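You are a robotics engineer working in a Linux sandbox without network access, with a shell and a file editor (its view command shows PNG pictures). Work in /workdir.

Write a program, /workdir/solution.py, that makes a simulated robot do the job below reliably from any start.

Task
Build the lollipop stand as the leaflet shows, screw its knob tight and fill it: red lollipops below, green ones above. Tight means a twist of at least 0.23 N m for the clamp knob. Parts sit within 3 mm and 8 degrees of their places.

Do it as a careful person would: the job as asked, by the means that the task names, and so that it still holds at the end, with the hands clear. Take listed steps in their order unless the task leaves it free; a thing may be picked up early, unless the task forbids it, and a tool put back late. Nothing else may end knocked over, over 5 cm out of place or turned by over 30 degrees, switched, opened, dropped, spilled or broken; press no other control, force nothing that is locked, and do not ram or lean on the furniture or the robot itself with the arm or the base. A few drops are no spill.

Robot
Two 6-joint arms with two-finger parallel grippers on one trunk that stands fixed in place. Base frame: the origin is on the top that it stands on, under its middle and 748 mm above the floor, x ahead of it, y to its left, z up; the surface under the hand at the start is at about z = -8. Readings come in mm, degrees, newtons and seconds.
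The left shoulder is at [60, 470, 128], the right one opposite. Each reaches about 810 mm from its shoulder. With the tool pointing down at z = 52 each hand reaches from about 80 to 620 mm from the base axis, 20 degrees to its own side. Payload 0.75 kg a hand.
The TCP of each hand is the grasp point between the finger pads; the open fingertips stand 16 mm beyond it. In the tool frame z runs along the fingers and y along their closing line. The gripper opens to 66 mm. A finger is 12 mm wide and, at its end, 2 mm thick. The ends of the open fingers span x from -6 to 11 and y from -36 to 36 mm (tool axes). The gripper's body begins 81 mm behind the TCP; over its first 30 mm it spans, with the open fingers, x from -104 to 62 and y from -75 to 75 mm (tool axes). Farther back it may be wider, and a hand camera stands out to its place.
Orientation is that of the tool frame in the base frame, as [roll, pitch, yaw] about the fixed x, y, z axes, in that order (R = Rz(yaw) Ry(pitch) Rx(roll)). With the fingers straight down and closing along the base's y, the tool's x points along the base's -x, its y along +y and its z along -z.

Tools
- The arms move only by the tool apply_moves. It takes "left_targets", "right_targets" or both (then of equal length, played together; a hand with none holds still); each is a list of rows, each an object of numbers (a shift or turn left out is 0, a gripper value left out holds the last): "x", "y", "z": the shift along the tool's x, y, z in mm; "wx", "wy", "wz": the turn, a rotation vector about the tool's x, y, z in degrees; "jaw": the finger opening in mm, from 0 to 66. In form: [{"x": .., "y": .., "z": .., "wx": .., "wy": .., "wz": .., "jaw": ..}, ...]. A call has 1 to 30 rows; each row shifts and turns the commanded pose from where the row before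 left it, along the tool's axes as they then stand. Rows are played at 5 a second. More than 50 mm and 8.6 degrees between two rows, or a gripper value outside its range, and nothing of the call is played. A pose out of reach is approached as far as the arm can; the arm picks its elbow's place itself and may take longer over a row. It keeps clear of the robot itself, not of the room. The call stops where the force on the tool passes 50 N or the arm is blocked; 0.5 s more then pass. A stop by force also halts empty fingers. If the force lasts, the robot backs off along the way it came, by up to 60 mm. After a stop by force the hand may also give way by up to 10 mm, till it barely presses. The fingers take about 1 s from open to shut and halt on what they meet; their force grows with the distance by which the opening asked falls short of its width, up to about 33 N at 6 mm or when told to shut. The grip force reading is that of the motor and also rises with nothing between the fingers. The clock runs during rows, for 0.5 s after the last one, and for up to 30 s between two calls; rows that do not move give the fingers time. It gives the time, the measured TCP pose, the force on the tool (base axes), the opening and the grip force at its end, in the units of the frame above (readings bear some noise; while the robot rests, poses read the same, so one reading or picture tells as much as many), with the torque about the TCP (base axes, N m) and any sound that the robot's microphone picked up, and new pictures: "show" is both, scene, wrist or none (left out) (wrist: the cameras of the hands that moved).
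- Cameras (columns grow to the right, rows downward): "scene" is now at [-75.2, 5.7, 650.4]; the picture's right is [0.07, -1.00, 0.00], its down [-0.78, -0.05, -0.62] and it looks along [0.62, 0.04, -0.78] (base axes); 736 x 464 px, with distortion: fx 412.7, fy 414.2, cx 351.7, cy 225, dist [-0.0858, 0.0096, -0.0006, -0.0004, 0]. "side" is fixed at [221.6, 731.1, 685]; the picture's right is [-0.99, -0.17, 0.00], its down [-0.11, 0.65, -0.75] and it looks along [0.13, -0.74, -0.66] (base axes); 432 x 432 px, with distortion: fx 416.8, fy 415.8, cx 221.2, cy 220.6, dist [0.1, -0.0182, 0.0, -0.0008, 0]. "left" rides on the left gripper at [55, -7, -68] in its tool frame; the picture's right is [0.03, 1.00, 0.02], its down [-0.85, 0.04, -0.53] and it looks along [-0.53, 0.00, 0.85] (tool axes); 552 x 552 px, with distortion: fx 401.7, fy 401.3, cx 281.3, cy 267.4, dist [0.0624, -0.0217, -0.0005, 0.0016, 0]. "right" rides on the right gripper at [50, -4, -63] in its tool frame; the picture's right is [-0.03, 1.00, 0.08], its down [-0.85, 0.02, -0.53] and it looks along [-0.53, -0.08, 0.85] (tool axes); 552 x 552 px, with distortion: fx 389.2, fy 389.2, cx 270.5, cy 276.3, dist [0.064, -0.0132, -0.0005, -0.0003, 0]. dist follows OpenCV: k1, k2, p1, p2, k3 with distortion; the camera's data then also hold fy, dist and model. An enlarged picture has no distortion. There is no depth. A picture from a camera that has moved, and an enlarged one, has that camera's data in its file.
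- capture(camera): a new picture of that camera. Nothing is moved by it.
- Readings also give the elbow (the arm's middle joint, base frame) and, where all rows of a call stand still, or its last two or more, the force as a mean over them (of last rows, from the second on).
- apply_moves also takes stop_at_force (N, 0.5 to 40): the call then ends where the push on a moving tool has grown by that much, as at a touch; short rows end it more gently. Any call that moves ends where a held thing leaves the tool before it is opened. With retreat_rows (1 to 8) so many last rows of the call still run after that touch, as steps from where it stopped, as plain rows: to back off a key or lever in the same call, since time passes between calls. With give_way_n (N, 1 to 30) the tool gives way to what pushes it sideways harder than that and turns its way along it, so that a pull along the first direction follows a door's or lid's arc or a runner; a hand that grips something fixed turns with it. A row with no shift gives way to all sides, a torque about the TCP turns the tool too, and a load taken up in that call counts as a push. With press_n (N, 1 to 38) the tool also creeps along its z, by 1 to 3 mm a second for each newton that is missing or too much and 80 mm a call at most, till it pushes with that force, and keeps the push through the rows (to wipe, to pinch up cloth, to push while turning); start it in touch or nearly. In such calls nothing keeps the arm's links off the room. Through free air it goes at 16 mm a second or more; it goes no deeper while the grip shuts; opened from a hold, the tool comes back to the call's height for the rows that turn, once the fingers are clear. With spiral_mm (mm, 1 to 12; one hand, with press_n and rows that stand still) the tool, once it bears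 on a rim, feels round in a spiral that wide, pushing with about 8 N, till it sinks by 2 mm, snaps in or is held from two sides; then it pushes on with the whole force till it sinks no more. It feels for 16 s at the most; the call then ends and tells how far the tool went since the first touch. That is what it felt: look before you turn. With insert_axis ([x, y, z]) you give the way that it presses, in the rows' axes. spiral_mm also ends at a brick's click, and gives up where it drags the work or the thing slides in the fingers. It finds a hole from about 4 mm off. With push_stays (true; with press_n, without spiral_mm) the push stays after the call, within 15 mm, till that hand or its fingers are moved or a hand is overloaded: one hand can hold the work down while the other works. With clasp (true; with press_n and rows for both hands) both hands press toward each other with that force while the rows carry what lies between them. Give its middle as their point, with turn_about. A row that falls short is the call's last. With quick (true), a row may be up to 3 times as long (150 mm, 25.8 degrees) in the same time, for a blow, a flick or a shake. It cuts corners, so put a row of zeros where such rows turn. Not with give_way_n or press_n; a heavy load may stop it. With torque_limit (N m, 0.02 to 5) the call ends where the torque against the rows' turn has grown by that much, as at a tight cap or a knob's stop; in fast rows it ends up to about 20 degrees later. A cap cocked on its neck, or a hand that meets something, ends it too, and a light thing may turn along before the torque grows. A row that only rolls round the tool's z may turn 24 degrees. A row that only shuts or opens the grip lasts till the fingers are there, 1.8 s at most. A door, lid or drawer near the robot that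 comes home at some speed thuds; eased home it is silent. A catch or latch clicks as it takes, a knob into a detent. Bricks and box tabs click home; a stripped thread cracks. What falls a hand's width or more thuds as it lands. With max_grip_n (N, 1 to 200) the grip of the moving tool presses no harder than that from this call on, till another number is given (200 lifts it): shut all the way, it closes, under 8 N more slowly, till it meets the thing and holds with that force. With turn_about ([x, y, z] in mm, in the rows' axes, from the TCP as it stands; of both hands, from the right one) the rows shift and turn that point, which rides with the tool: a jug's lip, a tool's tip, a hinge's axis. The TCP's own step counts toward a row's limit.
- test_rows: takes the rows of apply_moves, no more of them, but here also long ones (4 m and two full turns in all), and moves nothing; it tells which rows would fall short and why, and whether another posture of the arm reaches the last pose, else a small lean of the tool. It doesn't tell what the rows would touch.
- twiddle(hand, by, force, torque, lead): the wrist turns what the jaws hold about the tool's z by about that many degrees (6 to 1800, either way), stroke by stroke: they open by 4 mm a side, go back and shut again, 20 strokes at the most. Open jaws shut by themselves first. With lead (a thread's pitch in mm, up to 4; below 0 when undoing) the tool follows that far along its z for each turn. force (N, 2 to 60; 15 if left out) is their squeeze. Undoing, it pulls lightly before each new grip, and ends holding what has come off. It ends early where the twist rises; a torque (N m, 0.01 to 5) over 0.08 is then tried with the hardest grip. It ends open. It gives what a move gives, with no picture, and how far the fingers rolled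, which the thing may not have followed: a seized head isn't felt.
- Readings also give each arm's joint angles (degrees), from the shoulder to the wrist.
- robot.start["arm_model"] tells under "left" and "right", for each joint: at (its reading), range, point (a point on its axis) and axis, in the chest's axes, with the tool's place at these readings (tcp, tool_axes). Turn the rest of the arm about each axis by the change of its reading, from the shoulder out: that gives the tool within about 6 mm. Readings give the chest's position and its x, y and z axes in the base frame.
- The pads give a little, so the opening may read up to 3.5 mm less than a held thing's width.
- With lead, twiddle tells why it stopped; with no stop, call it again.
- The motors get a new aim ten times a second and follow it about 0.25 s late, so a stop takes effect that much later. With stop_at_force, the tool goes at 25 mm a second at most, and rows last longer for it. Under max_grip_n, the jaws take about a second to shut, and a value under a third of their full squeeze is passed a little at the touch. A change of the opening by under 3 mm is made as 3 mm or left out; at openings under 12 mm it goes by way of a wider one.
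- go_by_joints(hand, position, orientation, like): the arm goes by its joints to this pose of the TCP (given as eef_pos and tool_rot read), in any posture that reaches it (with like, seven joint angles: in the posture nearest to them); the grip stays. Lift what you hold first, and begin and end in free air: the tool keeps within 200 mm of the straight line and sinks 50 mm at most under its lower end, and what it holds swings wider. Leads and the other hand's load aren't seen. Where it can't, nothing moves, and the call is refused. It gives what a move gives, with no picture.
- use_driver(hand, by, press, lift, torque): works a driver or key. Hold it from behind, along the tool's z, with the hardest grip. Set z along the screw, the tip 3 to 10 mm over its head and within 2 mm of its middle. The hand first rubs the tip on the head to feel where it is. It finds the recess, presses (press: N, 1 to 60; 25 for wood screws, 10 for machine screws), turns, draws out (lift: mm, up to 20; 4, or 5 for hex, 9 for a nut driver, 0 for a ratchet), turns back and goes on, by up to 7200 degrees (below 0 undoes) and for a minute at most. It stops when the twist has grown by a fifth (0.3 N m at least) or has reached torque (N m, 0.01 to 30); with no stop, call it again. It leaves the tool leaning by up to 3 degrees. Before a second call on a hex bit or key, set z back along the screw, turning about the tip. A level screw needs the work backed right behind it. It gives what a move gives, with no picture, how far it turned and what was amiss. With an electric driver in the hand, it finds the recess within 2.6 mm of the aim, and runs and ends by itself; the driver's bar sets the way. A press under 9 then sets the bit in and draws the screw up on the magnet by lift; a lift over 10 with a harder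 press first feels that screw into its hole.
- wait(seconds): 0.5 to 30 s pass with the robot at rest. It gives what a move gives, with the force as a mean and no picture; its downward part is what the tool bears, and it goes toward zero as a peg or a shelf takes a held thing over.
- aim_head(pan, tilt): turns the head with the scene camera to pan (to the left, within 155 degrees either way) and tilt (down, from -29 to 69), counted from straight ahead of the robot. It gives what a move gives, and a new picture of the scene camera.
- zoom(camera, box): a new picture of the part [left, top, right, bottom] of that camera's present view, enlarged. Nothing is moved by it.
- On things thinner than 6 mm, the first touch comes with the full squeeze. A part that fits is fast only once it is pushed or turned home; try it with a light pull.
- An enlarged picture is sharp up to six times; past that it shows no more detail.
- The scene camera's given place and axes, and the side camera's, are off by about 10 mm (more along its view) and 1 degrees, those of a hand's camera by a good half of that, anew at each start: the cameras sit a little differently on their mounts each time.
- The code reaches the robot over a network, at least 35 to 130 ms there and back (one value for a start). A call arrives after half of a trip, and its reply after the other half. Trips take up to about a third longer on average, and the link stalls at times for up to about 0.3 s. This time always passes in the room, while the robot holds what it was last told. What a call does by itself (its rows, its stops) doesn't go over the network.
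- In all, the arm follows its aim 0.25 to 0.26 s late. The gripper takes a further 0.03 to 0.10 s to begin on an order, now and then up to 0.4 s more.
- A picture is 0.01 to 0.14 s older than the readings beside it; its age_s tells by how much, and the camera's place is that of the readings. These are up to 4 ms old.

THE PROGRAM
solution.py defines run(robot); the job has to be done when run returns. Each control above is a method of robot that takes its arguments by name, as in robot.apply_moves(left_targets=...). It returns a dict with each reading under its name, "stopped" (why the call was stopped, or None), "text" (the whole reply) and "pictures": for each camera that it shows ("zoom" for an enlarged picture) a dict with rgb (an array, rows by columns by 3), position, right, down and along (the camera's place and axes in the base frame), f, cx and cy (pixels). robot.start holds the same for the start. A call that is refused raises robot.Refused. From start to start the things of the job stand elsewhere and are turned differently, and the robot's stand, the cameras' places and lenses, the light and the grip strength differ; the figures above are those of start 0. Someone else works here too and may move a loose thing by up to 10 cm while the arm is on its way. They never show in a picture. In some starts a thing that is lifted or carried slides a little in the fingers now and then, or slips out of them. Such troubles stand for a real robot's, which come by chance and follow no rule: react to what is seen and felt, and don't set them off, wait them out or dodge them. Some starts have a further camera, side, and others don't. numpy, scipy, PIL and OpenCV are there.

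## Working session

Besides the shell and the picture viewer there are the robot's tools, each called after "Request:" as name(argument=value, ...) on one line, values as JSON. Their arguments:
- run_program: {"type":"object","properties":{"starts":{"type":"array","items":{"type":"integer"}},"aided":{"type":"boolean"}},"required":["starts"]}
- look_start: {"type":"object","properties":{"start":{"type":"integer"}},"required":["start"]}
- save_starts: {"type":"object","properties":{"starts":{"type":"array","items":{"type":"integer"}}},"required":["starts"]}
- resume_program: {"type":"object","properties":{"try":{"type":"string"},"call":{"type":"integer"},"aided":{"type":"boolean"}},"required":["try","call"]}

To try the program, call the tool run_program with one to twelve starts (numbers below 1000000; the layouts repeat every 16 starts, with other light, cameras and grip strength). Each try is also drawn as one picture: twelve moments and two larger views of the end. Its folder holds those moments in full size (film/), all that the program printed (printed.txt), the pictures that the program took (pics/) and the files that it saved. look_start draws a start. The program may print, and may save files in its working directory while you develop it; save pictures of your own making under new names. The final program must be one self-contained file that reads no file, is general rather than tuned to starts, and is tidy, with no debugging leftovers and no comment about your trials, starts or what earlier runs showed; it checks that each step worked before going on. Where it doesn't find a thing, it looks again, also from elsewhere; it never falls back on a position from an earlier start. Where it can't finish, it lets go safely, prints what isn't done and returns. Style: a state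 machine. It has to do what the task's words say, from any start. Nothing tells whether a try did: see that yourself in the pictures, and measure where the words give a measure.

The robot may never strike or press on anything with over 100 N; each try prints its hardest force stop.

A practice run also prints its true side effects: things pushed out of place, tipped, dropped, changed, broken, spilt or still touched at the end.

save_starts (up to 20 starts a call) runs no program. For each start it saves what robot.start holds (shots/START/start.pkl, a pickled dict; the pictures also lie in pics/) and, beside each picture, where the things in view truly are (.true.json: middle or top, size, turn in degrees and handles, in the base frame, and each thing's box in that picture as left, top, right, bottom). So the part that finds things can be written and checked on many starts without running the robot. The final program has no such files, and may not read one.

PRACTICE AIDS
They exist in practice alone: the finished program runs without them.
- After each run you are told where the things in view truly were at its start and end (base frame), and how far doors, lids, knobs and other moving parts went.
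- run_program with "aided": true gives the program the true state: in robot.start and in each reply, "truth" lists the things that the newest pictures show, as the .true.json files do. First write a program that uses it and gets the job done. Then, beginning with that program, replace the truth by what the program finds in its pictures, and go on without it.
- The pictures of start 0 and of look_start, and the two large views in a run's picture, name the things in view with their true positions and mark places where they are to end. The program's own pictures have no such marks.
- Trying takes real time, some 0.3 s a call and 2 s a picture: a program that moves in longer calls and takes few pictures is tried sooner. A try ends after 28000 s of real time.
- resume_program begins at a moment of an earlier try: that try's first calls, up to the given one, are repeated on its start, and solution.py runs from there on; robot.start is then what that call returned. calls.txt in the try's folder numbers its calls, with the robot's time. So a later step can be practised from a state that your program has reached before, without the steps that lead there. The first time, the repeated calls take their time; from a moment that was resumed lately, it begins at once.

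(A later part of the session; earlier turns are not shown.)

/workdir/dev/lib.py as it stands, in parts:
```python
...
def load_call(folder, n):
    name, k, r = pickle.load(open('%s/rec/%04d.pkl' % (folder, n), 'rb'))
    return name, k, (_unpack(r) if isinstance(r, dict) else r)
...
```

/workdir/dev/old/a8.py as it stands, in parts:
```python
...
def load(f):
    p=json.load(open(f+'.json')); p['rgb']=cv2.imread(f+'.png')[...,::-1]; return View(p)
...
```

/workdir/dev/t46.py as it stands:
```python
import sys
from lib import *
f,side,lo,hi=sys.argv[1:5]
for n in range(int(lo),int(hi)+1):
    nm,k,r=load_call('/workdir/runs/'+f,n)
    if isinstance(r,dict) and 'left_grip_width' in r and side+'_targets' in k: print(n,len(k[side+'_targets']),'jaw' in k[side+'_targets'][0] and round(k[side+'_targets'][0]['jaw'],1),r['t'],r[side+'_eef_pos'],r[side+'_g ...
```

```bash
cd /workdir; ls runs/049_start119 runs/060_start119; cat dev/x_g.py dev/x_p.py; for r in runs/04[3-9]_* runs/05* runs/060*; do echo $r $(wc -l < $r/calls.txt); done | tr '\n' ';'
```

```text
runs/049_start119:
calls.txt
film
film.png
printed.txt
solution.py

runs/060_start119:
calls.txt
film
film.png
printed.txt
solution.py
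import numpy as np
def run(robot):
    S = SIDE
    st = {"t": robot.start["t"], "r": robot.start}
    out = []
    def say(r, tag=""):
        out.append("%s[%.1f] %.1f/%.1f%s" % (tag, r["t"] - st["t"], r[S + "_grip_width"], r[S + "_finger_force"], ("!" if r["stopped"] else "") + (" z%.1f" % r[S + "_eef_pos"][2] if Z else ""))); st["r"] = r
        return r
    def go(*rows, **k):
        return say(robot.apply_moves(**{S + "_targets": list(rows)}, **k))
    def new(label):
        if out: print(" ".join(out))
        out.clear(); out.append(str(label) + ":"); st["t"] = st["r"]["t"]
    pan, tilt = robot.start["head pan, tilt"]
    def sample(n):
        for _ in range(n): say(robot.aim_head(pan=pan, tilt=tilt))
    def wait(n):
        for _ in range(n): say(robot.wait(seconds=0.5))
    import cv2
    ims = []
    def pic():
        ims.append(cv2.resize(robot.zoom(camera=S, box=[150, 100, 410, 360])["pictures"]["zoom"]["rgb"][..., ::-1], (480, 480)))
        rows = [np.hstack((ims + [0 * ims[0]] * 3)[i:i + 3]) for i in range(0, len(ims), 3)]
        cv2.imwrite("m.png", np.vstack(rows))
    def gap():
        im = robot.capture(camera=S)["pictures"][S]["rgb"].astype(float)
        row = im[258:262].mean(0); v = row.max(1); c = 283
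        lo = np.median(np.r_[v[c - 150:c - 60].min(), v[c + 60:c + 150].min()])
        th = 105
        l = 150 + np.argmin(v[150:c - 10] > th); l += np.argmax(v[l:c] > th)
        r = 420 - np.argmin(v[420:c + 10:-1] > th); r -= np.argmax(v[r:c:-1] > th)
        l -= (v[l] - th) / max(v[l] - v[l - 1], 1); r += (v[r] - th) / max(v[r] - v[r + 1], 1)
        return r - l
import numpy as np, json
def run(robot):
    S = "right"; R = np.random.default_rng(SEED); st = {"r": robot.start}; log = []
    def note(r):
        x = (round(r["t"] - st["r"]["t"], 1), r[S + "_grip_width"], r[S + "_finger_force"], int(bool(r["stopped"]))); st["r"] = r; return x
    def go(*rows, **k): return note(robot.apply_moves(**{S + "_targets": list(rows)}, **k))
    def touch(w):
        for i in range(9):
            go({"jaw": w + 8 - i}, max_grip_n=200); b = go({"jaw": w + 3 - i}); c = go({"jaw": b[1] - 2.15})
            if c[2] > 0.45: return c[1] + c[2] * SOFT
        return w - 9
    w = touch(W + 2)
    for trial in range(N):
        cap = float(R.choice(CAPS)); pre = w + R.choice(PRE) + R.integers(3)
        go({"jaw": pre + 8}); b = go({"jaw": pre + 3}); b = go({"jaw": b[1] - 2.15})
        seq = [go({"jaw": 0}, max_grip_n=cap), note(robot.wait(seconds=0.5))]
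        go({"jaw": w + 12})
        w2 = touch(w + 0.3)
        print("cap %g touch %.1f gap %.1f first %.1f" % (cap, w, b[1] - w, (w - b[1]) % 3), *['[%.1f]%.1f/%.1f%s' % (s[0], s[1] - w, s[2], '!' * s[3]) for s in seq], "dent %.1f" % (w - w2))
        w = w2
runs/043_start119 1067;runs/044_start119 600;runs/044_start162 600;runs/046_start119 523;runs/046_start148 1065;runs/046_start15 881;runs/046_start162 1116;runs/046_start163 1158;runs/046_start166 1318;runs/046_start174 1253;runs/046_start179 1423;runs/047_start119 272;runs/047_start15 278;runs/047_start162 276;runs/047_start166 269;runs/048_start166 242;runs/049_start119 255;runs/050_start119 165;runs/051_start119 220;runs/052_start119 239;runs/053_start119 172;runs/054_start119 302;runs/055_start119 194;runs/056_start119 419;runs/057_start166 325;runs/058_start166 1318;runs/059_start119 466;runs/060_start119 490;
```

```bash
cd /workdir; cat dev/devtools.py dev/res.sh dev/res2.sh dev/build.py; tail -5 runs/060_start119/calls.txt | cut -c1-250
```

```text
# ---- development aids (never part of the final program)
import os, pickle, time, sys, traceback
np.set_printoptions(precision=2, suppress=True, linewidth=220)
cv2.setNumThreads(1)
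_REC = None
def trace(*a):
    s = ' '.join(('%.2f' % x) if isinstance(x, (float, np.floating)) else str(x) for x in a).replace('np.float64', '').replace('np.int64', '')
    if _REC is None or _REC.robot is None: print('[%s]' % (_REC.n if _REC else ''), s)
    else:
        with open('trace.txt', 'a') as f: f.write('[%d t%.0f c%.0f] %s\n' % (_REC.n, _REC.t, time.process_time(), s))
def _pack(r):
    r = dict(r); r['pictures'] = {k: dict(p, rgb=cv2.imencode('.png', np.ascontiguousarray(p['rgb']), [cv2.IMWRITE_PNG_COMPRESSION, 1])[1]) for k, p in (r.get('pictures') or {}).items()}
    return r
def _unpack(r):
    r = dict(r); r['pictures'] = {k: dict(p, rgb=cv2.imdecode(p['rgb'], 1)) for k, p in r['pictures'].items()}
    return r
def load_call(folder, n):
    name, k, r = pickle.load(open('%s/rec/%04d.pkl' % (folder, n), 'rb'))
    return name, k, (_unpack(r) if isinstance(r, dict) else r)
class EndOfRecord(BaseException): pass
class Recorder:
    """Records every call of the real robot, or replays a record (robot=None)."""
    def __init__(s, robot, folder='.', n=0):
        global _REC
        _REC = s; s.robot, s.folder, s.n, s.t = robot, folder, n, 0
        if robot is None:
            s.Refused = type('Refused', (Exception,), {}); s.start = load_call(folder, n)[2]
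        else:
            os.makedirs('rec', exist_ok=True); s.Refused = robot.Refused; s.start = robot.start; s._save('start', {}, robot.start)
        s.last = s.start
    def _save(s, name, k, r):
        pickle.dump((name, k, _pack(r) if isinstance(r, dict) else r), open('rec/%04d.pkl' % s.n, 'wb'))
    def __reduce__(s): return (int, ())
    def __getattr__(s, name):
        def call(**k):
            s.n += 1
            if s.robot is None:
                if not os.path.exists('%s/rec/%04d.pkl' % (s.folder, s.n)): raise EndOfRecord()
                nm, k0, r = load_call(s.folder, s.n)
                if nm != name: raise EndOfRecord('diverged at %d: %s for %s' % (s.n, name, nm))
                if isinstance(r, str): raise s.Refused(r)
            else:
                try: r = getattr(s.robot, name)(**k)
                except s.Refused as e:
                    s._save(name, k, str(e)); trace('REFUSED', name, e); raise
                s._save(name, k, r)
            s.t = r.get('t', s.t); s.last = r
            return r
        return call
class _P(pickle.Pickler):
    def persistent_id(s, o):
        if isinstance(o, Recorder): return ('robot',)
        if isinstance(o, type) and globals().get(o.__name__) is o: return ('class', o.__name__)
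        if isinstance(o, list):
            for k, v in SHAPES.items():
                if v is o: return ('shape', k)
        if o is RANDOM: return ('random',)
class _U(pickle.Unpickler):
    def persistent_load(s, p):
        return _REC if p[0] == 'robot' else RANDOM if p[0] == 'random' else SHAPES[p[1]] if p[0] == 'shape' else globals()[p[1]]
def snapshot(obj):
    if _REC is not None and _REC.robot is not None:
        _P(open('rec/state%04d.pkl' % _REC.n, 'wb')).dump((obj, RANDOM.bit_generator.state))
def restore(folder, n):
    obj, RANDOM.bit_generator.state = _U(open('%s/rec/state%04d.pkl' % (folder, n), 'rb')).load()
    return obj


NAMES={'large tier':'large tier','small tier':'small tier','spacer sleeve':'sleeve','clamp knob':'knob','lollipop stand foot':'foot','red lollipop':'red','green lollipop':'green','lollipop holder':'holder','leaflet':'leaflet'}
def truth_bodies(T, s=None):
    out=[]
    s = s or [t['size'][0] for t in T if t['name']=='large tier'][0]/150
    for t in T:
        k=NAMES[t['name']]; c=np.array([*t['centre'][:2],t['foot_top_z'][0]]); P=shift(c)@turn(Z*t['yaw']*DEG)
        if k=='leaflet':
            w=t['size'][0]/420; P=P@turn(Z*90*DEG)
            if P[0,0]<0: P=P@turn(Z*np.pi)
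            out.append(Body(k,P@shift(-X*96.5*w),w))
        elif k in('red','green'): out.append(Body(k,shift(t['centre'])@shift(Z*4),s))
        else: out.append(Body(k,P,s))
    return out


def overlay(p, bodies, crop=None, size=None, dots=True):
    im=np.ascontiguousarray(p.rgb[...,::-1]); k=1; o=np.zeros(2)
    if crop is not None:
        c,r=crop; u=p.pixels(np.asarray(c,float)); w=r*p.focal[0]/max(put(inv(p.pose),np.asarray(c,float))[2],1); k=size/2/w; o=u-w
        im=cv2.warpAffine(im,np.array([[k,0,-k*o[0]],[0,k,-k*o[1]]]),(size,size),flags=cv2.INTER_CUBIC)
    else: im=im.copy()
    C=Crowd(bodies)
    for b in bodies if dots else []:
        for s in b.solids:
            if not s.colour: continue
            P=b.outward(s.outline(b.inward(p.eye))[0]); P=P[~C.hides(p.eye,P)]
            for u in (p.pixels(P)-o)*k:
                if abs(u).max()<3000: cv2.circle(im,tuple(np.round(u*8).astype(int)),7,(255,255,0) if s.colour!='blue' else (0,255,255),-1,cv2.LINE_AA,3)
    return im


VERBOSE=False
def show(name, pictures, bodies, ball=None):
    if _REC is None or not pictures: return
    c, r = ball or extent(joined(bodies)); r += 12
    ims = [overlay(p, bodies, (c, r), 520) for p in pictures]
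    d = 'dbg' if _REC.robot is not None else '/workdir/dev/dbg'
    os.makedirs(d, exist_ok=True)
    im = np.hstack(ims); cv2.putText(im, '%d %s' % (_REC.n, name), (5, 18), 0, 0.6, (255, 0, 255), 2)
    cv2.imwrite('%s/%04d_%s.jpg' % (d, _REC.n, name), im, [cv2.IMWRITE_JPEG_QUALITY, 92])
def checkpoint(job): pass
def resume(robot, folder, n):
    Recorder(robot, n=n); job = restore('/workdir/runs/' + folder, n)
    for a in job.rig.arms:
        if not hasattr(a, 'nominal'): a.nominal = shift([60, 470 if a.side == 'left' else -470, 127.9])
        if 'left_eef_pos' in robot.start: a.note(robot.start)
    return job
def resume_any(robot, moments):
    """moments: (folder, n); picks the one whose recorded readings are those of robot.start"""
    def miss(m):
        n = m[1]
        while 'left_eef_pos' not in (r := load_call('/workdir/runs/' + m[0], n)[2]): n -= 1
        s = robot.start if 'left_eef_pos' in robot.start else robot.test_rows(left_targets=[{'x': 0}])
        return sum(norm(np.subtract(r[k], s[k])) for k in ('left_eef_pos', 'right_eef_pos')) if 'left_eef_pos' in s else 0
    here = os.path.basename(os.getcwd()).split('_')[-1]
    moments = [m for m in moments if m[0].split('_')[-1] == here]
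    return resume(robot, *(moments[0] if len(moments) == 1 else min(moments, key=miss)))
#!/bin/bash
# res.sh FOLDER N [code]
cd /workdir/dev; python3 build.py dev "def run(robot):
    job = resume(robot, '$1', $2)
    $3
    job.run()"
#!/bin/bash
# res2.sh "[(FOLDER, N), ...]" [code]
cd /workdir/dev; python3 build.py dev "def run(robot):
    job = resume_any(robot, $1)
    $2
    job.run()
$3"
"""build.py final | dev [experiment.py] [resume FOLDER N]"""
import glob,sys,re
src=''.join(open(f).read() for f in sorted(glob.glob('/workdir/dev/src/*.py')))
a=sys.argv[1:]
if a[0]=='final':
    out=''.join(l for l in src.splitlines(True) if '# DEV' not in l).rstrip()+'\n'
else:
    out=src+'\n\n'+open('/workdir/dev/devtools.py').read()
    open('/workdir/dev/lib.py','w').write(out)
    if a[0]=='lib': sys.exit()
    for x in a[1:]:
        if x.endswith('.py'): out+=open('/workdir/dev/'+x).read()
        else: out+='\n'+x+'\n'
compile(out,'solution.py','exec')
open('/workdir/solution.py','w').write(out)
print(len(out.splitlines()),'lines')
486 535.1 s apply_moves
487 536.4 s apply_moves
488 537.5 s apply_moves
489 538.4 s apply_moves
490 539.7 s apply_moves
```

```bash
cd /workdir; for r in 048_start166 049_start119 050_start119 051_start119 052_start119; do echo "=== $r"; python3 - <<E
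s=open('runs/$r/solution.py').read().splitlines()
i=[k for k,l in enumerate(s) if l.strip().startswith('def ')][-1]
print('\n'.join(l[:220] for l in s[i+1:][-9:]))
E
cut -c1-260 runs/$r/printed.txt | head -12; done
```

```text
=== 048_start166
        for _ in range(n): say(robot.wait(seconds=0.5))
    new("idle"); sample(3); wait(2)
    for k in range(3):
        new("cap5 jaw0"); go({"x": 0.1, "jaw": 0}, max_grip_n=5); sample(12)
        new("open"); go({"x": -0.1, "jaw": 41}); wait(1)
    for k in range(3):
        new("nocap 21"); go({"x": 0.1, "jaw": 21}, max_grip_n=200); sample(12)
        new("open"); go({"x": -0.1, "jaw": 41}); wait(1)
    new("")
idle: [1.1] 41.0/0.0 [2.2] 41.0/0.1 [3.3] 41.0/0.2 [4.4] 41.0/0.2 [5.4] 41.0/0.0
cap5 jaw0: [2.0] 23.0/3.1 [3.1] 23.0/3.1 [4.1] 23.0/3.1 [5.2] 23.0/3.5 [6.3] 23.0/3.2 [7.3] 23.0/3.9 [8.4] 23.0/3.2 [9.5] 23.0/3.0 [10.5] 23.0/3.4 [11.6] 23.0/3.7 [12.7] 23.0/2.9 [13.8] 23.0/3.4 [14.8] 23.0/3.3
open: [1.0] 41.0/0.1 [2.1] 41.0/0.0
cap5 jaw0: [2.0] 22.3/6.3 [3.1] 22.3/6.0 [4.2] 22.3/6.0 [5.2] 22.3/5.3 [6.3] 22.3/6.4 [7.4] 22.3/6.2 [8.4] 22.3/6.3 [9.5] 22.3/5.9 [10.6] 22.3/5.7 [11.7] 22.3/5.9 [12.7] 22.3/5.7 [13.8] 22.3/6.2 [14.9] 22.3/6.2
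open: [0.9] 40.3/0.1 [2.0] 40.3/0.0
cap5 jaw0: [2.5] 22.3/7.0 [3.5] 22.3/7.0 [4.6] 22.3/6.6 [5.7] 22.3/6.5 [6.8] 22.3/6.6 [7.8] 22.3/6.1 [8.9] 22.3/6.8 [10.0] 22.3/6.2 [11.0] 22.3/6.4 [12.1] 22.3/6.5 [13.2] 22.3/6.1 [14.3] 22.3/6.6 [15.4] 22.3/6.8
open: [1.2] 41.4/0.1 [2.3] 41.4/0.0
nocap 21: [1.6] 22.3/7.5 [2.7] 22.3/8.0 [3.8] 22.3/7.8 [4.9] 22.3/7.7 [5.9] 22.3/7.7 [7.0] 22.3/7.0 [8.1] 22.3/7.6 [9.1] 22.3/8.0 [10.2] 22.3/7.7 [11.3] 22.3/8.0 [12.4] 22.3/6.9 [13.4] 22.3/7.3 [14.5] 22.3/7.7
open: [1.0] 41.4/0.1 [2.0] 41.4/0.0
nocap 21: [1.7] 22.3/7.7 [2.8] 22.3/7.8 [3.8] 22.3/8.2 [4.9] 22.3/7.7 [5.9] 22.3/7.6 [7.0] 22.3/7.8 [8.1] 22.3/7.5 [9.2] 22.3/7.6 [10.3] 22.3/7.7 [11.4] 22.3/8.1 [12.5] 22.3/8.2 [13.5] 22.3/7.3 [14.6] 22.3/7.8
open: [1.2] 41.4/0.0 [2.2] 41.4/0.0
nocap 21: [1.0] 21.6/12.5 [2.1] 22.3/8.4 [3.1] 22.3/8.7 [4.2] 22.3/7.5 [5.3] 22.3/7.6 [6.4] 22.3/8.5 [7.4] 22.3/8.6 [8.5] 22.3/7.8 [9.6] 22.3/8.8 [10.6] 22.3/8.3 [11.7] 22.3/8.0 [12.8] 22.3/8.4 [13.8] 22.3/8.3
=== 049_start119
        goal = W + 2
        while goal > W - 3:
            r = go({"jaw": goal})
            if r[S + "_finger_force"] > 1.5: break
            goal -= 1
            go({"jaw": goal + 4.4})
        go({"z": -6}, {"z": -6}); go({"z": 6}, {"z": 6})
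        go({"jaw": 42})
    new("")
steps: [1.0] 32.0/0.0 [2.0] 27.9/0.0 [3.3] 30.9/0.1 [4.2] 27.0/0.1 [5.5] 30.0/0.1 [6.7] 24.6/3.7 [7.7] 24.4/3.7 [8.7] 24.4/3.7 [9.7] 42.4/0.1
steps: [1.0] 32.4/0.1 [2.0] 27.4/0.0 [3.3] 31.5/0.0 [4.2] 26.5/0.1 [5.6] 30.6/0.0 [6.5] 25.7/0.8 [7.8] 28.9/0.2 [8.8] 23.9/19.9 [9.7] 24.8/0.1! [10.7] 22.4/0.1 [13.0] 39.6/0.0
steps: [0.9] 32.6/0.1 [1.9] 27.6/0.1 [3.2] 30.9/0.1 [4.0] 27.0/0.0 [4.8] 30.0/0.1 [5.6] 26.0/0.0 [7.3] 28.9/0.0 [8.1] 25.0/0.2 [9.4] 27.0/0.0 [10.7] 24.1/0.1 [11.5] 26.9/0.0 [12.5] 27.0/0.1 [13.4] 24.2/0.1 [15.7] 39.3/0.1
steps: [1.0] 32.2/0.1 [2.0] 27.3/0.0 [3.7] 31.3/0.1 [4.7] 26.3/0.1 [5.5] 29.4/0.1 [6.3] 25.4/0.0 [7.6] 29.4/0.3 [8.4] 24.4/0.1 [9.2] 28.3/0.1 [10.2] 23.4/0.0 [11.5] 27.4/0.1 [12.4] 27.4/0.0 [13.9] 26.9/0.0! [15.5] 39.5/0.1
steps: [1.0] 32.5/0.0 [2.0] 27.6/0.0 [2.8] 31.5/0.0 [3.6] 26.5/0.0 [4.9] 30.6/0.0 [5.7] 25.5/0.0 [7.0] 29.4/0.0 [8.0] 24.4/0.1 [9.3] 28.3/0.0 [10.3] 23.4/0.1 [11.5] 27.4/0.1 [12.5] 27.4/0.0 [13.5] 27.4/0.1 [14.9] 42.4/0.1
steps: [1.4] 33.4/0.0 [2.4] 27.4/0.1 [3.2] 31.5/0.0 [4.0] 26.4/0.1 [5.3] 30.4/0.0 [6.3] 25.4/0.0 [7.5] 29.4/0.2 [8.5] 24.4/0.0 [9.8] 28.3/0.0 [10.8] 23.4/0.0 [12.1] 27.4/0.0 [13.1] 27.4/0.0 [14.1] 27.4/0.0 [15.5] 42.4/0.1
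steps: [1.0] 33.4/0.1 [2.0] 27.4/0.0 [2.8] 31.5/0.0 [4.0] 26.4/0.2 [5.3] 30.4/0.1 [6.2] 25.4/0.0 [8.4] 29.4/0.0 [9.4] 24.4/0.1 [10.7] 28.3/0.1 [11.6] 23.4/0.0 [12.9] 27.4/0.0 [13.9] 27.4/0.1 [14.9] 27.4/0.1 [15.9] 42.4/0.0
steps: [1.0] 33.4/0.0 [2.0] 27.4/0.1 [2.8] 31.5/0.0 [3.7] 26.4/0.0 [5.1] 30.4/0.1 [6.0] 25.4/0.0 [7.3] 29.4/0.1 [8.3] 24.4/0.1 [10.0] 28.3/0.1 [11.0] 23.4/0.1 [11.8] 27.4/0.0 [12.8] 27.4/0.2 [13.8] 27.4/0.1 [14.8] 42.4/0.1
=== 050_start119
    W = 25.7
    new("a"); go({"jaw": 29}, max_grip_n=200); pic()
    go({"jaw": 0}, max_grip_n=5); pic()
    go({"jaw": 0}, max_grip_n=10); pic()
    go({"jaw": 0}, max_grip_n=200); pic()
    wait(2)
    go({"jaw": 30}); pic()
    go({"jaw": 0}, max_grip_n=3); pic()
    new("")
a: [1.0] 29.0/0.0 [2.6] 23.9/2.7 [4.0] 21.1/8.9 [5.1] 11.4/30.5 [6.3] 10.1/31.9 [7.3] 10.1/31.6 [8.9] 30.2/0.2 [11.1] 11.8/2.8
=== 051_start119
    for w in (28, 27, 26, 26, 25, 25, 26):
        new(w); rise(20, 4); go({"jaw": w}, max_grip_n=200); rise(-10, 4); rise(-10, 4); wait(1)
        rise(20, 4); 
        if w < 28: pic()
        rise(-10, 4); rise(-10, 4); go({"jaw": 36})
    new("")
28: [1.6] 43.9/0.1 z27.3 [2.6] 27.9/0.0 z28.5 [4.0] 27.9/0.1 z24.7 [5.4] 27.9/0.1 z14.5 [6.5] 27.9/0.1 z14.5 [7.9] 27.9/0.0 z27.8 [9.2] 27.9/0.1 z24.7 [10.6] 27.9/0.1 z14.8 [12.1] 36.0/0.2 z14.7
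27: [1.3] 36.0/0.1 z28.3 [2.3] 27.0/0.1 z29.4 [3.7] 27.0/0.1 z24.9 [5.1] 27.0/0.0 z14.2 [6.2] 27.0/0.1 z14.2 [7.6] 27.0/0.0 z27.5 [9.1] 27.0/0.5 z25.1 [10.5] 27.0/0.0 z14.7 [11.9] 36.0/0.0 z14.7
26: [1.3] 36.0/0.1 z27.5 [2.3] 26.0/0.1 z28.0 [3.7] 26.1/0.3 z24.7 [5.1] 26.3/1.0 z15.4 [6.2] 26.3/0.3 z15.3 [7.6] 26.3/0.3 z27.5 [9.1] 26.3/1.4 z24.6 [10.5] 26.3/0.6 z15.3 [11.9] 36.1/0.1 z15.2
26: [1.4] 36.1/0.0 z27.4 [2.4] 26.3/0.1 z27.8 [3.8] 26.3/0.5 z24.5 [5.7] 26.3/0.1 z14.7 [6.7] 26.3/0.0 z14.7 [8.1] 26.3/0.1 z28.2 [9.6] 26.3/0.3 z24.1 [11.0] 26.3/0.1 z15.0 [12.4] 36.1/0.1 z14.9
25: [1.4] 36.1/0.0 z27.9 [2.4] 25.2/0.1 z28.3 [3.8] 25.2/0.1 z24.8 [5.2] 25.2/0.0 z15.7 [6.3] 25.2/0.0 z15.7 [7.6] 25.2/0.0 z28.3 [9.2] 25.2/0.0 z24.7 [10.6] 25.2/0.1 z15.4 [12.0] 36.1/0.0 z15.3
25: [1.4] 36.1/0.1 z28.2 [2.4] 25.2/0.1 z28.7 [3.7] 25.2/0.2 z24.5 [5.1] 25.2/0.1 z14.6 [6.2] 25.2/0.0 z14.6 [7.6] 25.2/0.0 z27.9 [9.1] 25.2/0.1 z24.8 [10.5] 25.2/0.1 z14.7 [11.9] 36.1/0.0 z14.7
26: [1.4] 36.1/0.1 z27.6 [2.4] 26.3/0.1 z28.7 [3.8] 26.3/0.1 z25.1 [5.2] 26.3/0.0 z15.2 [6.2] 26.3/0.0 z15.2 [7.6] 26.3/0.1 z27.4 [9.2] 26.3/0.0 z24.3 [10.6] 26.3/0.1 z15.3 [12.0] 36.1/0.0 z15.2
=== 052_start119
        rows = [np.hstack((ims + [0 * ims[0]] * 3)[i:i + 3]) for i in range(0, len(ims), 3)]
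        cv2.imwrite("m.png", np.vstack(rows))
    for pre, cap, n in ((29, 1, 14), (33, 1, 10), (44, 1, 10), (29, 3, 10)):
        res = []
        for k in range(n):
            a = robot.apply_moves(right_targets=[{"jaw": pre}], max_grip_n=cap)
            r = robot.apply_moves(right_targets=[{"jaw": 0}], max_grip_n=cap)
            res.append("[%.1f]%.1f/%.1f" % (r["t"] - a["t"], r[S + "_grip_width"], r[S + "_finger_force"]))
        print(pre, cap, *res)
29 1 [1.5]24.3/1.9 [1.2]24.1/2.5 [1.1]24.6/7.2 [1.8]23.0/3.5 [1.2]23.7/2.1 [1.4]22.6/2.6 [1.8]22.2/3.0 [1.2]22.8/1.6 [2.0]20.8/2.8 [1.2]22.1/1.0 [1.4]22.2/0.7 [1.2]22.4/0.6 [2.1]20.5/2.8 [1.7]20.2/3.2
33 1 [1.6]20.8/2.2 [1.6]20.5/2.3 [1.6]20.5/3.2 [1.8]20.7/2.3 [1.6]20.5/3.2 [1.6]20.8/2.5 [1.6]21.2/1.4 [1.6]20.8/2.5 [1.5]20.5/2.7 [1.6]20.5/3.5
44 1 [2.4]21.1/1.7 [2.4]20.7/2.3 [2.3]20.5/3.1 [2.8]20.4/1.4 [2.4]20.4/3.1 [3.0]20.2/3.4 [2.9]19.1/7.6 [2.2]20.4/0.8 [2.6]19.8/10.3 [2.4]20.2/0.7
29 3 [1.4]19.8/2.5 [1.4]19.6/2.8 [2.0]18.9/2.6 [1.4]19.8/2.8 [1.3]19.5/2.4 [2.2]18.5/2.8 [2.1]18.5/3.0 [1.4]18.5/3.4 [2.1]18.1/3.2 [1.4]18.2/3.6
```

```bash
cd /workdir/dev; export OMP_NUM_THREADS=1; cat ../runs/061_start162/printed.txt | cut -c1-200; grep -n "touch\|grip \|STATE\|plan" ../runs/061_start162/trace.txt | cut -c1-200
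```

```text
red the left arm stopped: stopped in row 1 (left hand): the held thing left the tool; the commanded pose is now the measured one 1.6722087859897208
red the right arm stopped: stopped in row 1 (right hand): the held thing left the tool; the commanded pose is now the measured one -0.3447343222886552
green the right arm stopped: stopped in row 1 (right hand): the held thing left the tool; the commanded pose is now the measured one -0.24473432228865732
green the left arm stopped: stopped in row 1 (left hand): the held thing left the tool; the commanded pose is now the measured one 1.4722087859897286
30:[147 t168 c29] plan red takes 23 direct inf tried 1.25 ('left', (0.15), array([482., 129.,  11.]), array([ 0.22,  0.1 , -0.97])) ('left', 0.0, array([296., 249.,  13.]), array([ 0.25, -0.05, -0.97]
33:[163 t200 c29]   touch 1.97 1.00
34:[165 t202 c29] grip 26.60 25.63 2.40
35:[173 t213 c29]   touch 2.27 1.10
40:[198 t248 c33] plan red takes 44 direct inf tried 1.50 ('right', (0.0), array([ 242., -270.,   10.]), array([-0.03,  0.27, -0.96])) ('right', (0.0), array([  99., -198.,   13.]), array([ 0.23,  0.1
49:[234 t303 c38] plan green takes 53 direct inf tried 1.25 ('right', (0.0), array([ 128., -130.,   10.]), array([-0.07,  0.26, -0.96])) ('right', (0.0), array([ 140., -202.,   13.]), array([-0.25,  0
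53:[255 t340 c38]   touch 0.06 1.00
54:[257 t342 c38] grip 25.20 26.14 2.70
60:[286 t378 c43] plan green takes 56 direct inf tried 1.50 ('left', (0.0), array([357.,  51.,  12.]), array([ 0.,  0., -1.])) ('left', (0.0), array([385., 257.,  13.]), array([-0., -0., -1.])) axis [
```

```bash
cd /workdir; for r in 053_start119 054_start119 055_start119 056_start119 057_start166; do echo "=== $r"; python3 - <<E
s=open('runs/$r/solution.py').read().splitlines()
i=[k for k,l in enumerate(s) if l.strip().startswith('def ')][-1]
print('\n'.join(l[:220] for l in s[i+1:][-8:]))
E
cut -c1-230 runs/$r/printed.txt | head -8; done
```

```text
=== 053_start119
        cv2.imwrite("m.png", np.vstack(rows))
    new("go"); go(*[{"x": 8.3}] * 4); go({"z": 2}, {"z": 2}); go({"jaw": 18}); pic()
    new("cap5"); go({"jaw": 0}, max_grip_n=5); wait(2); pic()
    go({"z": -8}, {"z": -8}); pic()
    new("cap12"); go({"jaw": 0}, max_grip_n=12); wait(2); pic()
    new("full"); go({"jaw": 0}, max_grip_n=200); wait(2); pic()
    go({"z": 7}, {"z": 7}); go({"jaw": 18}); pic()
    new("")
go: [1.4] 43.9/0.1 z11.6 [2.4] 43.4/0.0 z11.1 [3.6] 19.8/4.6 z11.0
cap5: [5.7] 19.8/4.6 z11.0 [6.8] 19.8/4.2 z11.0 [7.8] 19.8/4.6 z11.0 [9.6] 2.3/32.6 z21.9
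cap12: [1.4] 1.6/14.0 z22.2 [2.5] 1.6/14.1 z22.2 [3.6] 1.6/14.9 z22.2
full: [1.4] 1.4/32.5 z22.2 [2.5] 1.4/33.0 z22.2 [3.5] 1.4/33.1 z22.2 [4.7] 1.4/32.9 z15.7 [6.5] 18.5/0.0 z15.7
=== 054_start119
        rows = [np.hstack((ims + [0 * ims[0]] * 3)[i:i + 3]) for i in range(0, len(ims), 3)]
        cv2.imwrite("m.png", np.vstack(rows))
    new("up"); go(*[{"z": -10}] * 5)
    for cap in (200, 3):
      for d in (-0.3, -0.45, -0.6, -0.9, -1.1, -1.4, -1.6, -2.1, -2.6, -3.4, -3.6, 0.6, 1.1, 1.6, 2.4):
        new((cap, d)); w = go({"jaw": 36}, max_grip_n=cap); w = go({"jaw": 30})[S + "_grip_width"]
        go({"jaw": w + d}); go({"z": -2}, {"z": 2}); go({"z": -2}, {"z": 2})
    new("")
up: [1.6] 43.9/0.1
(200, -0.3): [1.0] 36.0/0.1 [2.0] 30.0/0.1 [2.8] 30.0/0.1 [3.9] 30.0/0.1 [4.8] 30.0/0.1
(200, -0.45): [1.0] 36.0/0.0 [2.0] 30.0/0.1 [2.8] 30.0/0.1 [3.8] 30.0/0.0 [4.8] 30.0/0.1
(200, -0.6): [1.4] 36.0/0.1 [2.4] 30.0/0.0 [3.2] 30.0/0.0 [4.2] 30.0/0.0 [5.1] 30.0/0.0
(200, -0.9): [1.0] 36.0/0.1 [2.0] 30.0/0.1 [2.8] 30.0/0.0 [3.8] 30.0/0.0 [4.8] 30.0/0.0
(200, -1.1): [1.0] 36.0/0.0 [2.0] 30.0/0.1 [2.7] 30.0/0.1 [3.7] 30.0/0.1 [4.7] 30.0/0.1
(200, -1.4): [1.0] 36.0/0.0 [2.0] 30.0/0.0 [2.8] 30.0/0.2 [3.8] 30.0/0.1 [4.8] 30.0/0.0
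(200, -1.6): [1.0] 36.0/0.1 [1.9] 30.0/0.0 [2.7] 30.0/0.1 [3.7] 30.0/0.1 [4.7] 30.0/0.0
=== 055_start119
    new("up"); go(*[{"z": -10}] * 5, *[{"y": 10}] * 5)
    a = gap(); go({"jaw": 20}); b = gap(); w0 = st["r"][S + "_grip_width"]
    cv2.imwrite("a.png", robot.capture(camera=S)["pictures"][S]["rgb"][..., ::-1])
    mm = lambda g: w0 + (g - b) / (a - b) * (43.9 - w0)
    for cap, to, n in ((3, 0, 24), (200, 20, 8)):
        go({"jaw": 44}); new((cap, to)); go({"z": 3, "jaw": to}, max_grip_n=cap)
        out.append(" ".join("%.1f" % mm(gap()) for _ in range(n))); wait(1)
    new("")
up: [2.6] 43.9/0.1 [3.9] 20.0/0.0 [5.7] 43.9/0.0
(3, 0): [0.9] 32.0/0.1 32.0 31.3 28.9 28.9 26.0 26.0 23.0 22.9 20.1 19.9 19.6 17.0 17.0 14.0 14.0 11.2 10.9 21.6 15.6 13.4 17.4 18.5 19.8 15.8 [4.1] 0.0/6.8 [5.5] 43.9/0.1
(200, 20): [1.2] 20.0/0.1 20.1 20.0 20.1 20.0 20.0 20.0 20.0 20.0 [3.0] 20.0/0.1
=== 056_start119
        new("steps"); quiet({"jaw": W + 4.5})
        for i in range(6):
            r = go({"jaw": w() - 2.15})
            if r[S + "_finger_force"] > 2: break
            quiet({"jaw": W + 7.5 - i}); quiet({"jaw": W + 3.5 - i})
        go({"z": -6}, {"z": -6}); go({"z": 6}, {"z": 6})
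        quiet({"jaw": 38})
    new("")
[1.0] 38.0/0.0
steps: [0.8] 27.0/0.1 [1.2] 26.3/0.4 [0.8] 25.6/1.3 [1.5] 25.2/2.2! [2.5] 25.1/1.7 [3.4] 25.1/2.1
steps: [1.3] 27.0/0.1 [0.8] 26.3/0.8 [1.3] 25.7/1.2 [1.5] 25.2/1.8! [0.8] 24.4/4.1 [1.8] 24.4/3.9 [2.8] 24.4/3.4
steps: [0.8] 27.6/0.1 [1.3] 26.7/0.6 [0.8] 25.9/1.1 [1.6] 24.7/3.1! [2.6] 24.7/3.2 [3.6] 24.7/2.6
steps: [1.3] 27.7/0.1 [1.2] 25.9/0.5 [1.3] 25.4/1.2 [1.5] 25.0/2.5! [2.5] 25.0/1.8 [3.4] 25.0/2.5
steps: [0.8] 27.0/0.2 [1.3] 26.1/0.8 [1.3] 25.5/1.3 [1.6] 25.1/2.3! [2.6] 25.1/2.2 [3.6] 25.1/1.3
steps: [1.4] 27.0/0.1 [1.3] 26.1/0.1 [1.3] 25.4/0.5 [1.3] 24.7/1.5 [1.7] 24.4/1.6! [1.0] 23.7/3.6 [2.0] 23.7/3.8 [3.0] 23.7/4.1
steps: [1.3] 27.7/0.2 [1.3] 25.7/0.1 [1.3] 24.7/0.0 [1.3] 23.9/0.7 [0.8] 23.4/1.6 [1.7] 23.1/2.5! [2.6] 23.1/2.1 [3.6] 23.1/2.4
=== 057_start166
        new("steps"); quiet({"jaw": W + 4.5})
        for i in range(6):
            r = go({"jaw": w() - 2.15})
            if r[S + "_finger_force"] > 2.5 + k // 4: break
            quiet({"jaw": W + 7.5 - i}); quiet({"jaw": W + 3.5 - i})
        go({"z": -6}, {"z": -6}); go({"z": 6}, {"z": 6})
        quiet({"jaw": 38})
    new("")
[0.8] 38.2/0.1
steps: [1.3] 24.8/0.1 [1.3] 24.1/0.3 [0.7] 23.0/3.0 [1.7] 23.0/3.6 [2.6] 23.0/3.5
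steps: [1.3] 24.1/0.0 [0.8] 23.4/2.0 [0.8] 23.4/2.0 [1.3] 22.7/5.0 [2.3] 22.7/4.4 [3.2] 22.7/5.3
steps: [1.3] 24.8/0.1 [1.3] 23.8/0.5 [0.8] 23.4/2.1 [1.3] 22.7/4.6 [2.3] 22.7/4.4 [3.2] 22.7/4.6
steps: [1.2] 24.8/0.0 [1.3] 23.8/0.1 [1.2] 23.4/1.7 [1.2] 22.7/4.3 [2.2] 22.7/4.4 [3.2] 22.7/4.7
steps: [1.3] 24.8/0.0 [1.3] 23.8/0.2 [0.8] 23.4/1.9 [0.8] 22.7/4.6 [1.8] 22.7/4.5 [2.7] 22.7/3.9
steps: [1.2] 24.8/0.1 [1.2] 23.8/0.7 [1.3] 23.4/1.9 [0.8] 22.7/4.4 [1.8] 22.7/4.1 [2.7] 22.7/4.0
steps: [1.2] 24.8/0.1 [1.2] 23.8/1.0 [1.4] 23.4/1.9 [1.3] 22.7/4.5 [2.2] 22.7/3.9 [3.2] 22.7/4.0
```

```bash
cd /workdir/dev; export OMP_NUM_THREADS=1; python3 t46.py 061_start162 left 156 182 | cut -c1-110; echo; python3 t46.py 061_start162 right 206 220 | cut -c1-110;  echo; python3 t46.py 061_start162 right 244 272 | cut -c1-110; python3 - <<E
from lib import *
for n in range(170,185):
    nm,k,r=load_call('/workdir/runs/061_start162',n)
    if isinstance(r,dict) and r.get('stopped'): print(n,k,r['text'][:600])
E
```

```text
156 1 31.6 192.8 [481.1, 124.7, 19.1] 31.9 0.1 [-0.1, -0.8, 3.2]  
157 1 29.7 194.0 [480.6, 125.2, 17.8] 28.9 0.0 [2.0, -2.1, 4.3]  
158 1 33.9 195.2 [480.6, 125.2, 17.8] 34.0 0.1 [1.2, -0.7, 1.5]  
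159 1 31.0 196.4 [480.6, 125.2, 17.8] 31.0 0.0 [1.5, -1.2, 0.4]  
160 1 28.8 197.2 [480.6, 125.2, 17.8] 28.3 0.6 [1.0, -0.6, 0.3]  
161 1 33.3 198.2 [480.6, 125.2, 17.8] 33.1 0.0 [0.8, -1.1, -0.1]  
162 1 30.1 198.9 [480.6, 125.2, 17.8] 30.1 0.0 [1.9, -0.5, 0.7]  
163 1 27.9 200.1 [480.6, 125.2, 17.8] 27.6 1.0 [1.9, -0.7, -0.1]  
164 1 32.6 201.1 [480.6, 125.2, 17.8] 32.5 0.1 [1.5, -1.0, -0.3]  
165 1 0.0 202.2 [480.6, 125.2, 17.8] 26.6 2.4 [1.5, -1.8, 0.8]  
166 5 False 203.8 [481.6, 124.3, 33.4] 26.6 2.7 [0.5, -1.2, -6.8]  
167 8 False 205.9 [480.6, 124.8, 18.3] 26.6 2.4 [1.6, -2.2, 2.1]  
168 1 34.6 207.3 [480.6, 124.8, 18.3] 34.5 0.0 [1.0, -1.2, 1.4]  
169 1 31.6 208.6 [480.6, 124.8, 18.3] 31.5 0.1 [0.2, -2.3, 1.8]  
170 1 29.3 209.8 [480.6, 124.8, 18.3] 28.6 0.6 [1.2, -0.9, 0.8]  
171 1 33.6 210.8 [480.6, 124.8, 18.3] 33.6 0.0 [1.3, -1.4, 1.3]  
172 1 30.6 212.0 [480.6, 124.8, 18.3] 30.6 0.1 [1.4, -1.0, 0.5]  
173 1 28.4 212.8 [480.6, 124.8, 18.3] 27.9 1.1 [1.5, 0.0, 0.6]  
174 1 32.9 213.7 [480.6, 124.8, 18.3] 32.9 0.1 [1.2, -1.5, 0.5]  
175 1 0.0 214.9 [480.6, 124.8, 18.3] 26.6 2.6 [1.5, -1.2, 2.0]  
176 5 False 216.4 [481.2, 124.3, 33.4] 26.6 2.3 [3.2, -2.8, -5.6]  
177 8 False 218.6 [480.7, 124.9, 18.6] 26.6 2.4 [1.4, -0.7, 3.6]  
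178 1 34.6 219.9 [480.7, 125.0, 18.6] 34.6 0.0 [0.7, -0.9, 0.5]  
179 1 31.6 221.2 [480.7, 125.0, 18.6] 31.6 0.1 [1.7, -0.7, -0.7]  
180 1 29.4 222.4 [480.7, 125.0, 18.6] 28.6 0.6 [1.4, -1.3, 1.1]  
181 1 33.6 223.4 [480.7, 125.0, 18.6] 33.8 0.0 [0.7, -1.6, 0.6]  
182 1 30.8 224.6 [480.7, 125.0, 18.6] 30.8 0.0 [0.7, -1.1, 1.0]  

206 6 False 264.3 [242.2, -272.5, 18.4] 43.9 0.0 [-0.3, -0.4, 3.4]  
207 5 False 265.9 [243.6, -274.9, 26.6] 43.9 0.1 [0.5, 0.4, -5.8]  
208 6 False 267.6 [244.0, -273.0, 20.4] 43.9 0.1 [1.4, 0.3, 4.3]  
209 1 32.1 268.6 [243.7, -272.6, 19.9] 31.9 0.0 [1.8, 0.7, 2.8]  
210 1 29.7 269.8 [243.2, -273.3, 19.1] 28.9 0.1 [-2.2, -2.5, 0.9]  
211 1 33.9 270.8 [243.3, -272.9, 19.1] 34.0 0.1 [-0.6, 0.1, 2.5]  
212 1 31.0 272.0 [243.7, -272.8, 18.9] 31.0 0.0 [2.7, 1.2, 2.8]  
213 1 28.8 273.3 [243.6, -273.0, 19.1] 28.1 0.0 [-1.0, 0.8, 0.8]  
214 1 33.1 274.2 [243.2, -273.5, 18.6] 33.0 0.1 [-2.3, -1.5, 0.6]  
215 1 30.0 275.0 [243.0, -273.5, 18.5] 30.0 0.1 [2.8, 2.1, 1.8]  
216 1 27.8 276.2 [243.1, -273.4, 18.5] 27.1 0.2 [1.7, 1.2, 1.9]  
217 1 32.1 277.2 [243.3, -274.1, 18.2] 32.1 0.1 [1.9, 1.0, 1.1]  
218 1 29.1 278.4 [243.8, -273.6, 18.4] 29.1 0.0 [1.9, 0.8, 1.8]  
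219 1 26.9 279.7 [243.4, -273.2, 18.2] 26.2 0.4 [1.5, 1.0, 1.2]  
220 1 31.2 280.6 [243.5, -272.9, 18.3] 31.3 0.1 [0.8, 1.3, 0.9]  

244 6 False 329.6 [131.3, -131.2, 19.7] 43.8 0.1 [1.1, 0.3, 4.1]  
245 1 32.1 330.5 [130.8, -131.4, 19.2] 31.8 0.2 [0.2, 1.5, 2.4]  
246 1 29.6 331.3 [130.5, -131.7, 19.1] 28.8 0.0 [0.5, 2.2, 2.6]  
247 1 33.8 332.2 [130.0, -131.8, 19.0] 33.8 0.0 [0.0, 2.0, 2.3]  
248 1 30.8 333.0 [129.2, -131.4, 18.6] 30.8 0.0 [-0.7, 1.5, 2.2]  
249 1 28.6 334.2 [129.0, -131.6, 18.5] 27.8 0.1 [0.9, 2.6, 3.2]  
250 1 32.8 335.0 [129.3, -131.6, 18.5] 32.9 0.1 [-0.7, 2.3, 0.0]  
251 1 29.9 336.2 [129.3, -131.6, 18.5] 29.8 0.3 [0.5, 3.5, 1.4]  
252 1 27.6 337.0 [129.3, -131.6, 18.5] 26.8 0.3 [0.1, 3.6, 1.1]  
253 1 31.8 337.9 [129.6, -131.9, 18.3] 31.9 0.0 [-0.7, 0.2, 1.5]  
254 1 28.9 339.2 [129.6, -131.9, 18.4] 28.9 0.0 [-1.0, -1.0, 0.5]  
255 1 26.7 340.4 [129.6, -131.9, 18.4] 26.2 1.0 [-0.9, -1.8, 1.0]  
256 1 31.2 341.4 [129.6, -131.9, 18.4] 31.2 0.0 [0.4, 0.1, 1.3]  
257 1 0.0 342.5 [129.9, -132.0, 18.5] 25.2 2.7 [-0.9, 0.4, 1.1]  
258 5 False 344.1 [129.2, -132.5, 33.1] 25.2 3.4 [-0.3, 0.2, -6.8]  
259 8 False 346.2 [129.4, -132.0, 18.7] 25.2 3.5 [0.3, 1.2, 3.3]  
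260 1 44.1 348.2 [128.7, -131.5, 18.9] 44.2 0.0 [0.4, 2.4, -0.4]  
261 1 32.1 349.1 [129.5, -131.8, 18.8] 32.2 0.0 [-0.7, -2.1, -0.2]  
262 1 30.0 349.9 [128.7, -131.5, 18.9] 29.2 0.1 [-0.4, -0.4, -1.0]  
263 1 34.2 350.9 [129.2, -131.3, 18.9] 34.2 0.1 [1.7, 4.0, -0.2]  
264 1 31.2 351.6 [128.7, -132.6, 18.5] 31.2 0.1 [-0.9, -3.4, -0.7]  
265 1 29.0 352.9 [129.1, -132.2, 18.5] 28.2 0.1 [1.0, 0.6, 0.9]  
266 1 33.2 353.6 [128.4, -132.0, 18.8] 33.1 0.0 [-1.5, -0.4, -0.5]  
267 1 30.1 354.8 [128.7, -132.0, 18.7] 30.1 0.1 [-0.5, -1.0, 0.0]  
268 1 27.9 355.6 [128.0, -131.7, 18.9] 27.3 0.3 [-0.3, 0.1, -0.2]  
269 1 32.3 356.6 [128.3, -131.6, 18.9] 32.2 0.1 [0.7, 2.6, -0.4]  
270 1 29.2 357.3 [128.6, -131.5, 18.9] 29.2 0.0 [1.2, 2.6, -0.7]  
271 1 27.0 358.5 [128.1, -131.2, 19.0] 26.6 0.7 [0.3, 3.3, 0.4]  
272 1 31.6 359.5 [129.2, -131.6, 18.8] 31.5 0.1 [-0.5, -2.8, 0.0]  
```

```bash
cd /workdir/dev; export OMP_NUM_THREADS=1; cat > t54.py <<'E'
import sys,glob,os
from lib import *
for f in sys.argv[1:]:
    N=len(glob.glob('/workdir/runs/%s/rec/[0-9]*.pkl'%f))
    C=[pickle.load(open('/workdir/runs/%s/rec/%04d.pkl'%(f,n),'rb')) for n in range(N)]
    for n,(nm,k,r) in enumerate(C):
        if isinstance(r,dict) and r.get('stopped'):
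            side='left' if 'left_targets' in k else 'right'
            out=[]
            for m in range(n-4,min(n+3,N)):
                nm2,k2,r2=C[m]
                if isinstance(r2,dict) and side+'_grip_width' in r2:
                    rows=k2.get(side+'_targets',[{}])
                    out.append('%s%s→%.1f/%.1f z%.1f'%('!'*(m==n),round(rows[0]['jaw'],1) if 'jaw' in rows[0] else 'mv',r2[side+'_grip_width'],r2[side+'_finger_force'],r2[side+'_eef_pos'][2]))
            print(f,n,r['stopped'][:18],' | '.join(out))
E
python3 t54.py 061_start119 061_start15 061_start162 046_start15 046_start174 046_start163 046_start119 046_start148 046_start162
```

```text
061_start119 375 stopped in row 1 ( 28.9→28.9/0.1 z15.6 | 26.7→26.3/0.6 z15.6 | 31.3→31.2/0.1 z15.8 | 28.2→28.2/0.1 z15.6 | !26.0→25.7/1.3 z15.9 | 37.7→37.7/0.0 z16.0 | mv→37.7/0.0 z42.3
061_start15 390 stopped in row 1 ( 28.3→28.6/0.1 z9.9 | 26.4→25.5/0.3 z9.9 | 30.5→29.9/0.1 z9.8 | 26.9→26.2/0.0 z9.8 | !24.0→23.8/2.0 z9.9 | 35.8→35.4/0.1 z10.1 | mv→36.0/0.0 z33.3
061_start162 186 stopped in row 1 ( 30.8→30.8/0.0 z18.6 | 28.6→27.9/0.4 z18.6 | 32.9→32.9/0.2 z18.6 | 29.9→29.8/0.0 z18.6 | !27.6→27.3/1.5 z18.6 | 39.3→39.3/0.1 z18.6 | mv→39.3/0.1 z44.7
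061_start162 222 stopped in row 1 ( 29.1→29.1/0.0 z18.4 | 26.9→26.2/0.4 z18.2 | 31.2→31.3/0.1 z18.3 | 28.3→28.3/0.0 z18.0 | !26.1→25.8/1.9 z18.2 | 37.8→37.8/0.0 z18.2 | mv→37.8/0.0 z46.3
061_start162 274 stopped in row 1 ( 29.2→29.2/0.0 z18.9 | 27.0→26.6/0.7 z19.0 | 31.6→31.5/0.1 z18.8 | 28.5→28.5/0.0 z19.0 | !26.3→25.9/1.9 z18.9 | 37.9→37.9/0.0 z19.1 | mv→37.9/0.0 z45.0
061_start162 301 stopped in row 1 ( 30.4→30.4/0.0 z19.0 | 28.2→27.8/0.6 z18.2 | 32.8→32.7/0.0 z18.2 | 29.7→29.7/0.1 z18.2 | !27.5→27.1/2.0 z18.0 | 39.1→39.1/0.0 z18.0 | mv→39.1/0.1 z46.0
046_start15 705 stopped in row 1 ( mv→41.8/0.1 z56.9 | mv→41.8/0.0 z21.1 | mv→41.8/0.1 z14.3 | !22.6→22.8/0.1 z13.7 | mv→22.8/0.1 z36.5 | mv→22.8/0.0 z37.2
046_start15 730 stopped in row 1 ( mv→42.8/0.1 z17.8 | mv→42.8/0.0 z11.6 | mv→42.8/0.0 z19.2 | mv→42.8/0.1 z11.5 | !23.0→22.8/0.0 z11.1 | mv→22.8/0.1 z37.0 | mv→22.8/0.0 z37.0
046_start15 753 stopped in row 1 ( mv→41.8/0.0 z65.9 | mv→41.8/0.1 z20.9 | mv→41.8/0.0 z12.2 | !22.6→23.1/0.1 z12.0 | mv→23.1/0.1 z38.2 | mv→23.1/0.1 z38.1
046_start15 780 stopped in row 1 ( mv→42.2/0.1 z15.3 | mv→42.2/0.1 z21.6 | mv→42.2/0.0 z15.8 | 22.8→21.8/27.2 z15.7 | !mv→22.4/0.1 z15.5 | mv→22.4/0.1 z18.8 | mv→22.4/0.1 z18.9
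046_start15 873 stopped in row 1 ( mv→42.2/0.0 z65.7 | mv→42.2/0.0 z20.4 | mv→42.2/0.1 z11.6 | !22.6→22.1/5.5 z11.3 | 34.1→34.0/0.0 z11.3 | mv→34.0/0.0 z39.1
046_start174 161 stopped in row 1 ( mv→41.0/0.0 z67.5 | mv→41.0/0.1 z24.1 | mv→41.0/0.0 z13.6 | !21.7→21.5/0.1 z13.0 | mv→21.5/0.1 z42.0 | mv→21.5/0.1 z42.1
046_start174 1009 stopped in row 3 ( mv→41.8/0.1 z25.0 | mv→41.8/0.1 z13.9 | 22.4→23.0/5.2 z14.0 | !mv→22.5/0.1 z30.8 | mv→22.5/0.1 z30.9
046_start163 787 stopped in row 1 ( mv→21.0/0.0 z68.4 | mv→21.0/0.1 z29.3 | mv→21.0/0.1 z19.2 | !1.7→2.5/3.8 z18.5 | 14.5→14.7/0.0 z18.4 | mv→14.7/0.0 z35.8
046_start163 846 stopped in row 8 ( mv→22.3/5.1 z65.3 | mv→22.3/5.8 z423.1 | mv→22.3/5.6 z450.0 | !mv→21.0/1.5 z243.8 | mv→21.0/1.8 z243.8
046_start163 897 stopped in row 2 ( mv→40.3/0.0 z15.0 | mv→41.6/0.1 z21.0 | mv→40.9/0.1 z14.9 | 22.0→22.5/10.9 z14.8 | !mv→22.1/1.4 z14.9 | mv→22.1/1.3 z23.2 | mv→22.1/1.5 z22.8
046_start163 1078 stopped in row 1 ( mv→21.0/0.1 z65.1 | mv→21.0/0.2 z28.2 | mv→21.0/0.1 z19.6 | !1.7→2.5/3.9 z19.2 | 14.5→14.5/0.0 z19.2 | mv→14.5/0.0 z34.4
046_start163 1121 stopped in row 1 ( mv→41.8/0.0 z70.1 | mv→41.8/0.2 z27.4 | mv→41.8/0.1 z17.6 | !22.3→20.8/24.6 z17.6 | 32.8→32.8/0.0 z17.5 | mv→32.8/0.0 z44.7
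046_start163 1144 stopped in row 1 ( mv→43.9/0.0 z25.5 | mv→43.9/0.0 z15.6 | 24.3→23.5/27.7 z15.5 | !mv→22.5/24.6 z15.5 | mv→22.5/24.5 z34.4 | mv→22.5/24.6 z34.4
046_start148 640 stopped in row 1 ( mv→43.0/0.1 z59.0 | mv→43.0/0.0 z24.5 | mv→43.0/0.2 z15.5 | !23.0→23.2/4.7 z15.9 | 35.2→35.2/0.0 z16.1 | mv→35.2/0.1 z36.3
046_start148 665 stopped in row 1 ( mv→42.6/0.0 z20.2 | mv→42.6/0.0 z25.1 | mv→42.6/0.2 z18.8 | 23.0→23.0/3.3 z17.7 | !mv→23.0/2.8 z18.9 | mv→23.0/3.1 z44.7 | mv→23.0/3.1 z44.7
046_start148 721 stopped in row 1 ( mv→33.8/0.1 z26.6 | mv→32.9/0.1 z21.1 | mv→33.8/0.0 z27.9 | mv→33.8/0.1 z21.0 | !23.4→23.2/0.0 z19.8 | mv→23.2/0.1 z44.9 | mv→23.2/0.1 z44.9
046_start162 905 stopped in row 1 ( mv→43.9/0.0 z28.1 | mv→43.9/0.1 z21.2 | mv→43.9/0.0 z25.9 | mv→43.9/0.1 z19.0 | !24.8→24.6/1.1 z18.6 | 36.6→36.1/0.0 z18.9 | mv→36.6/0.1 z38.7
```

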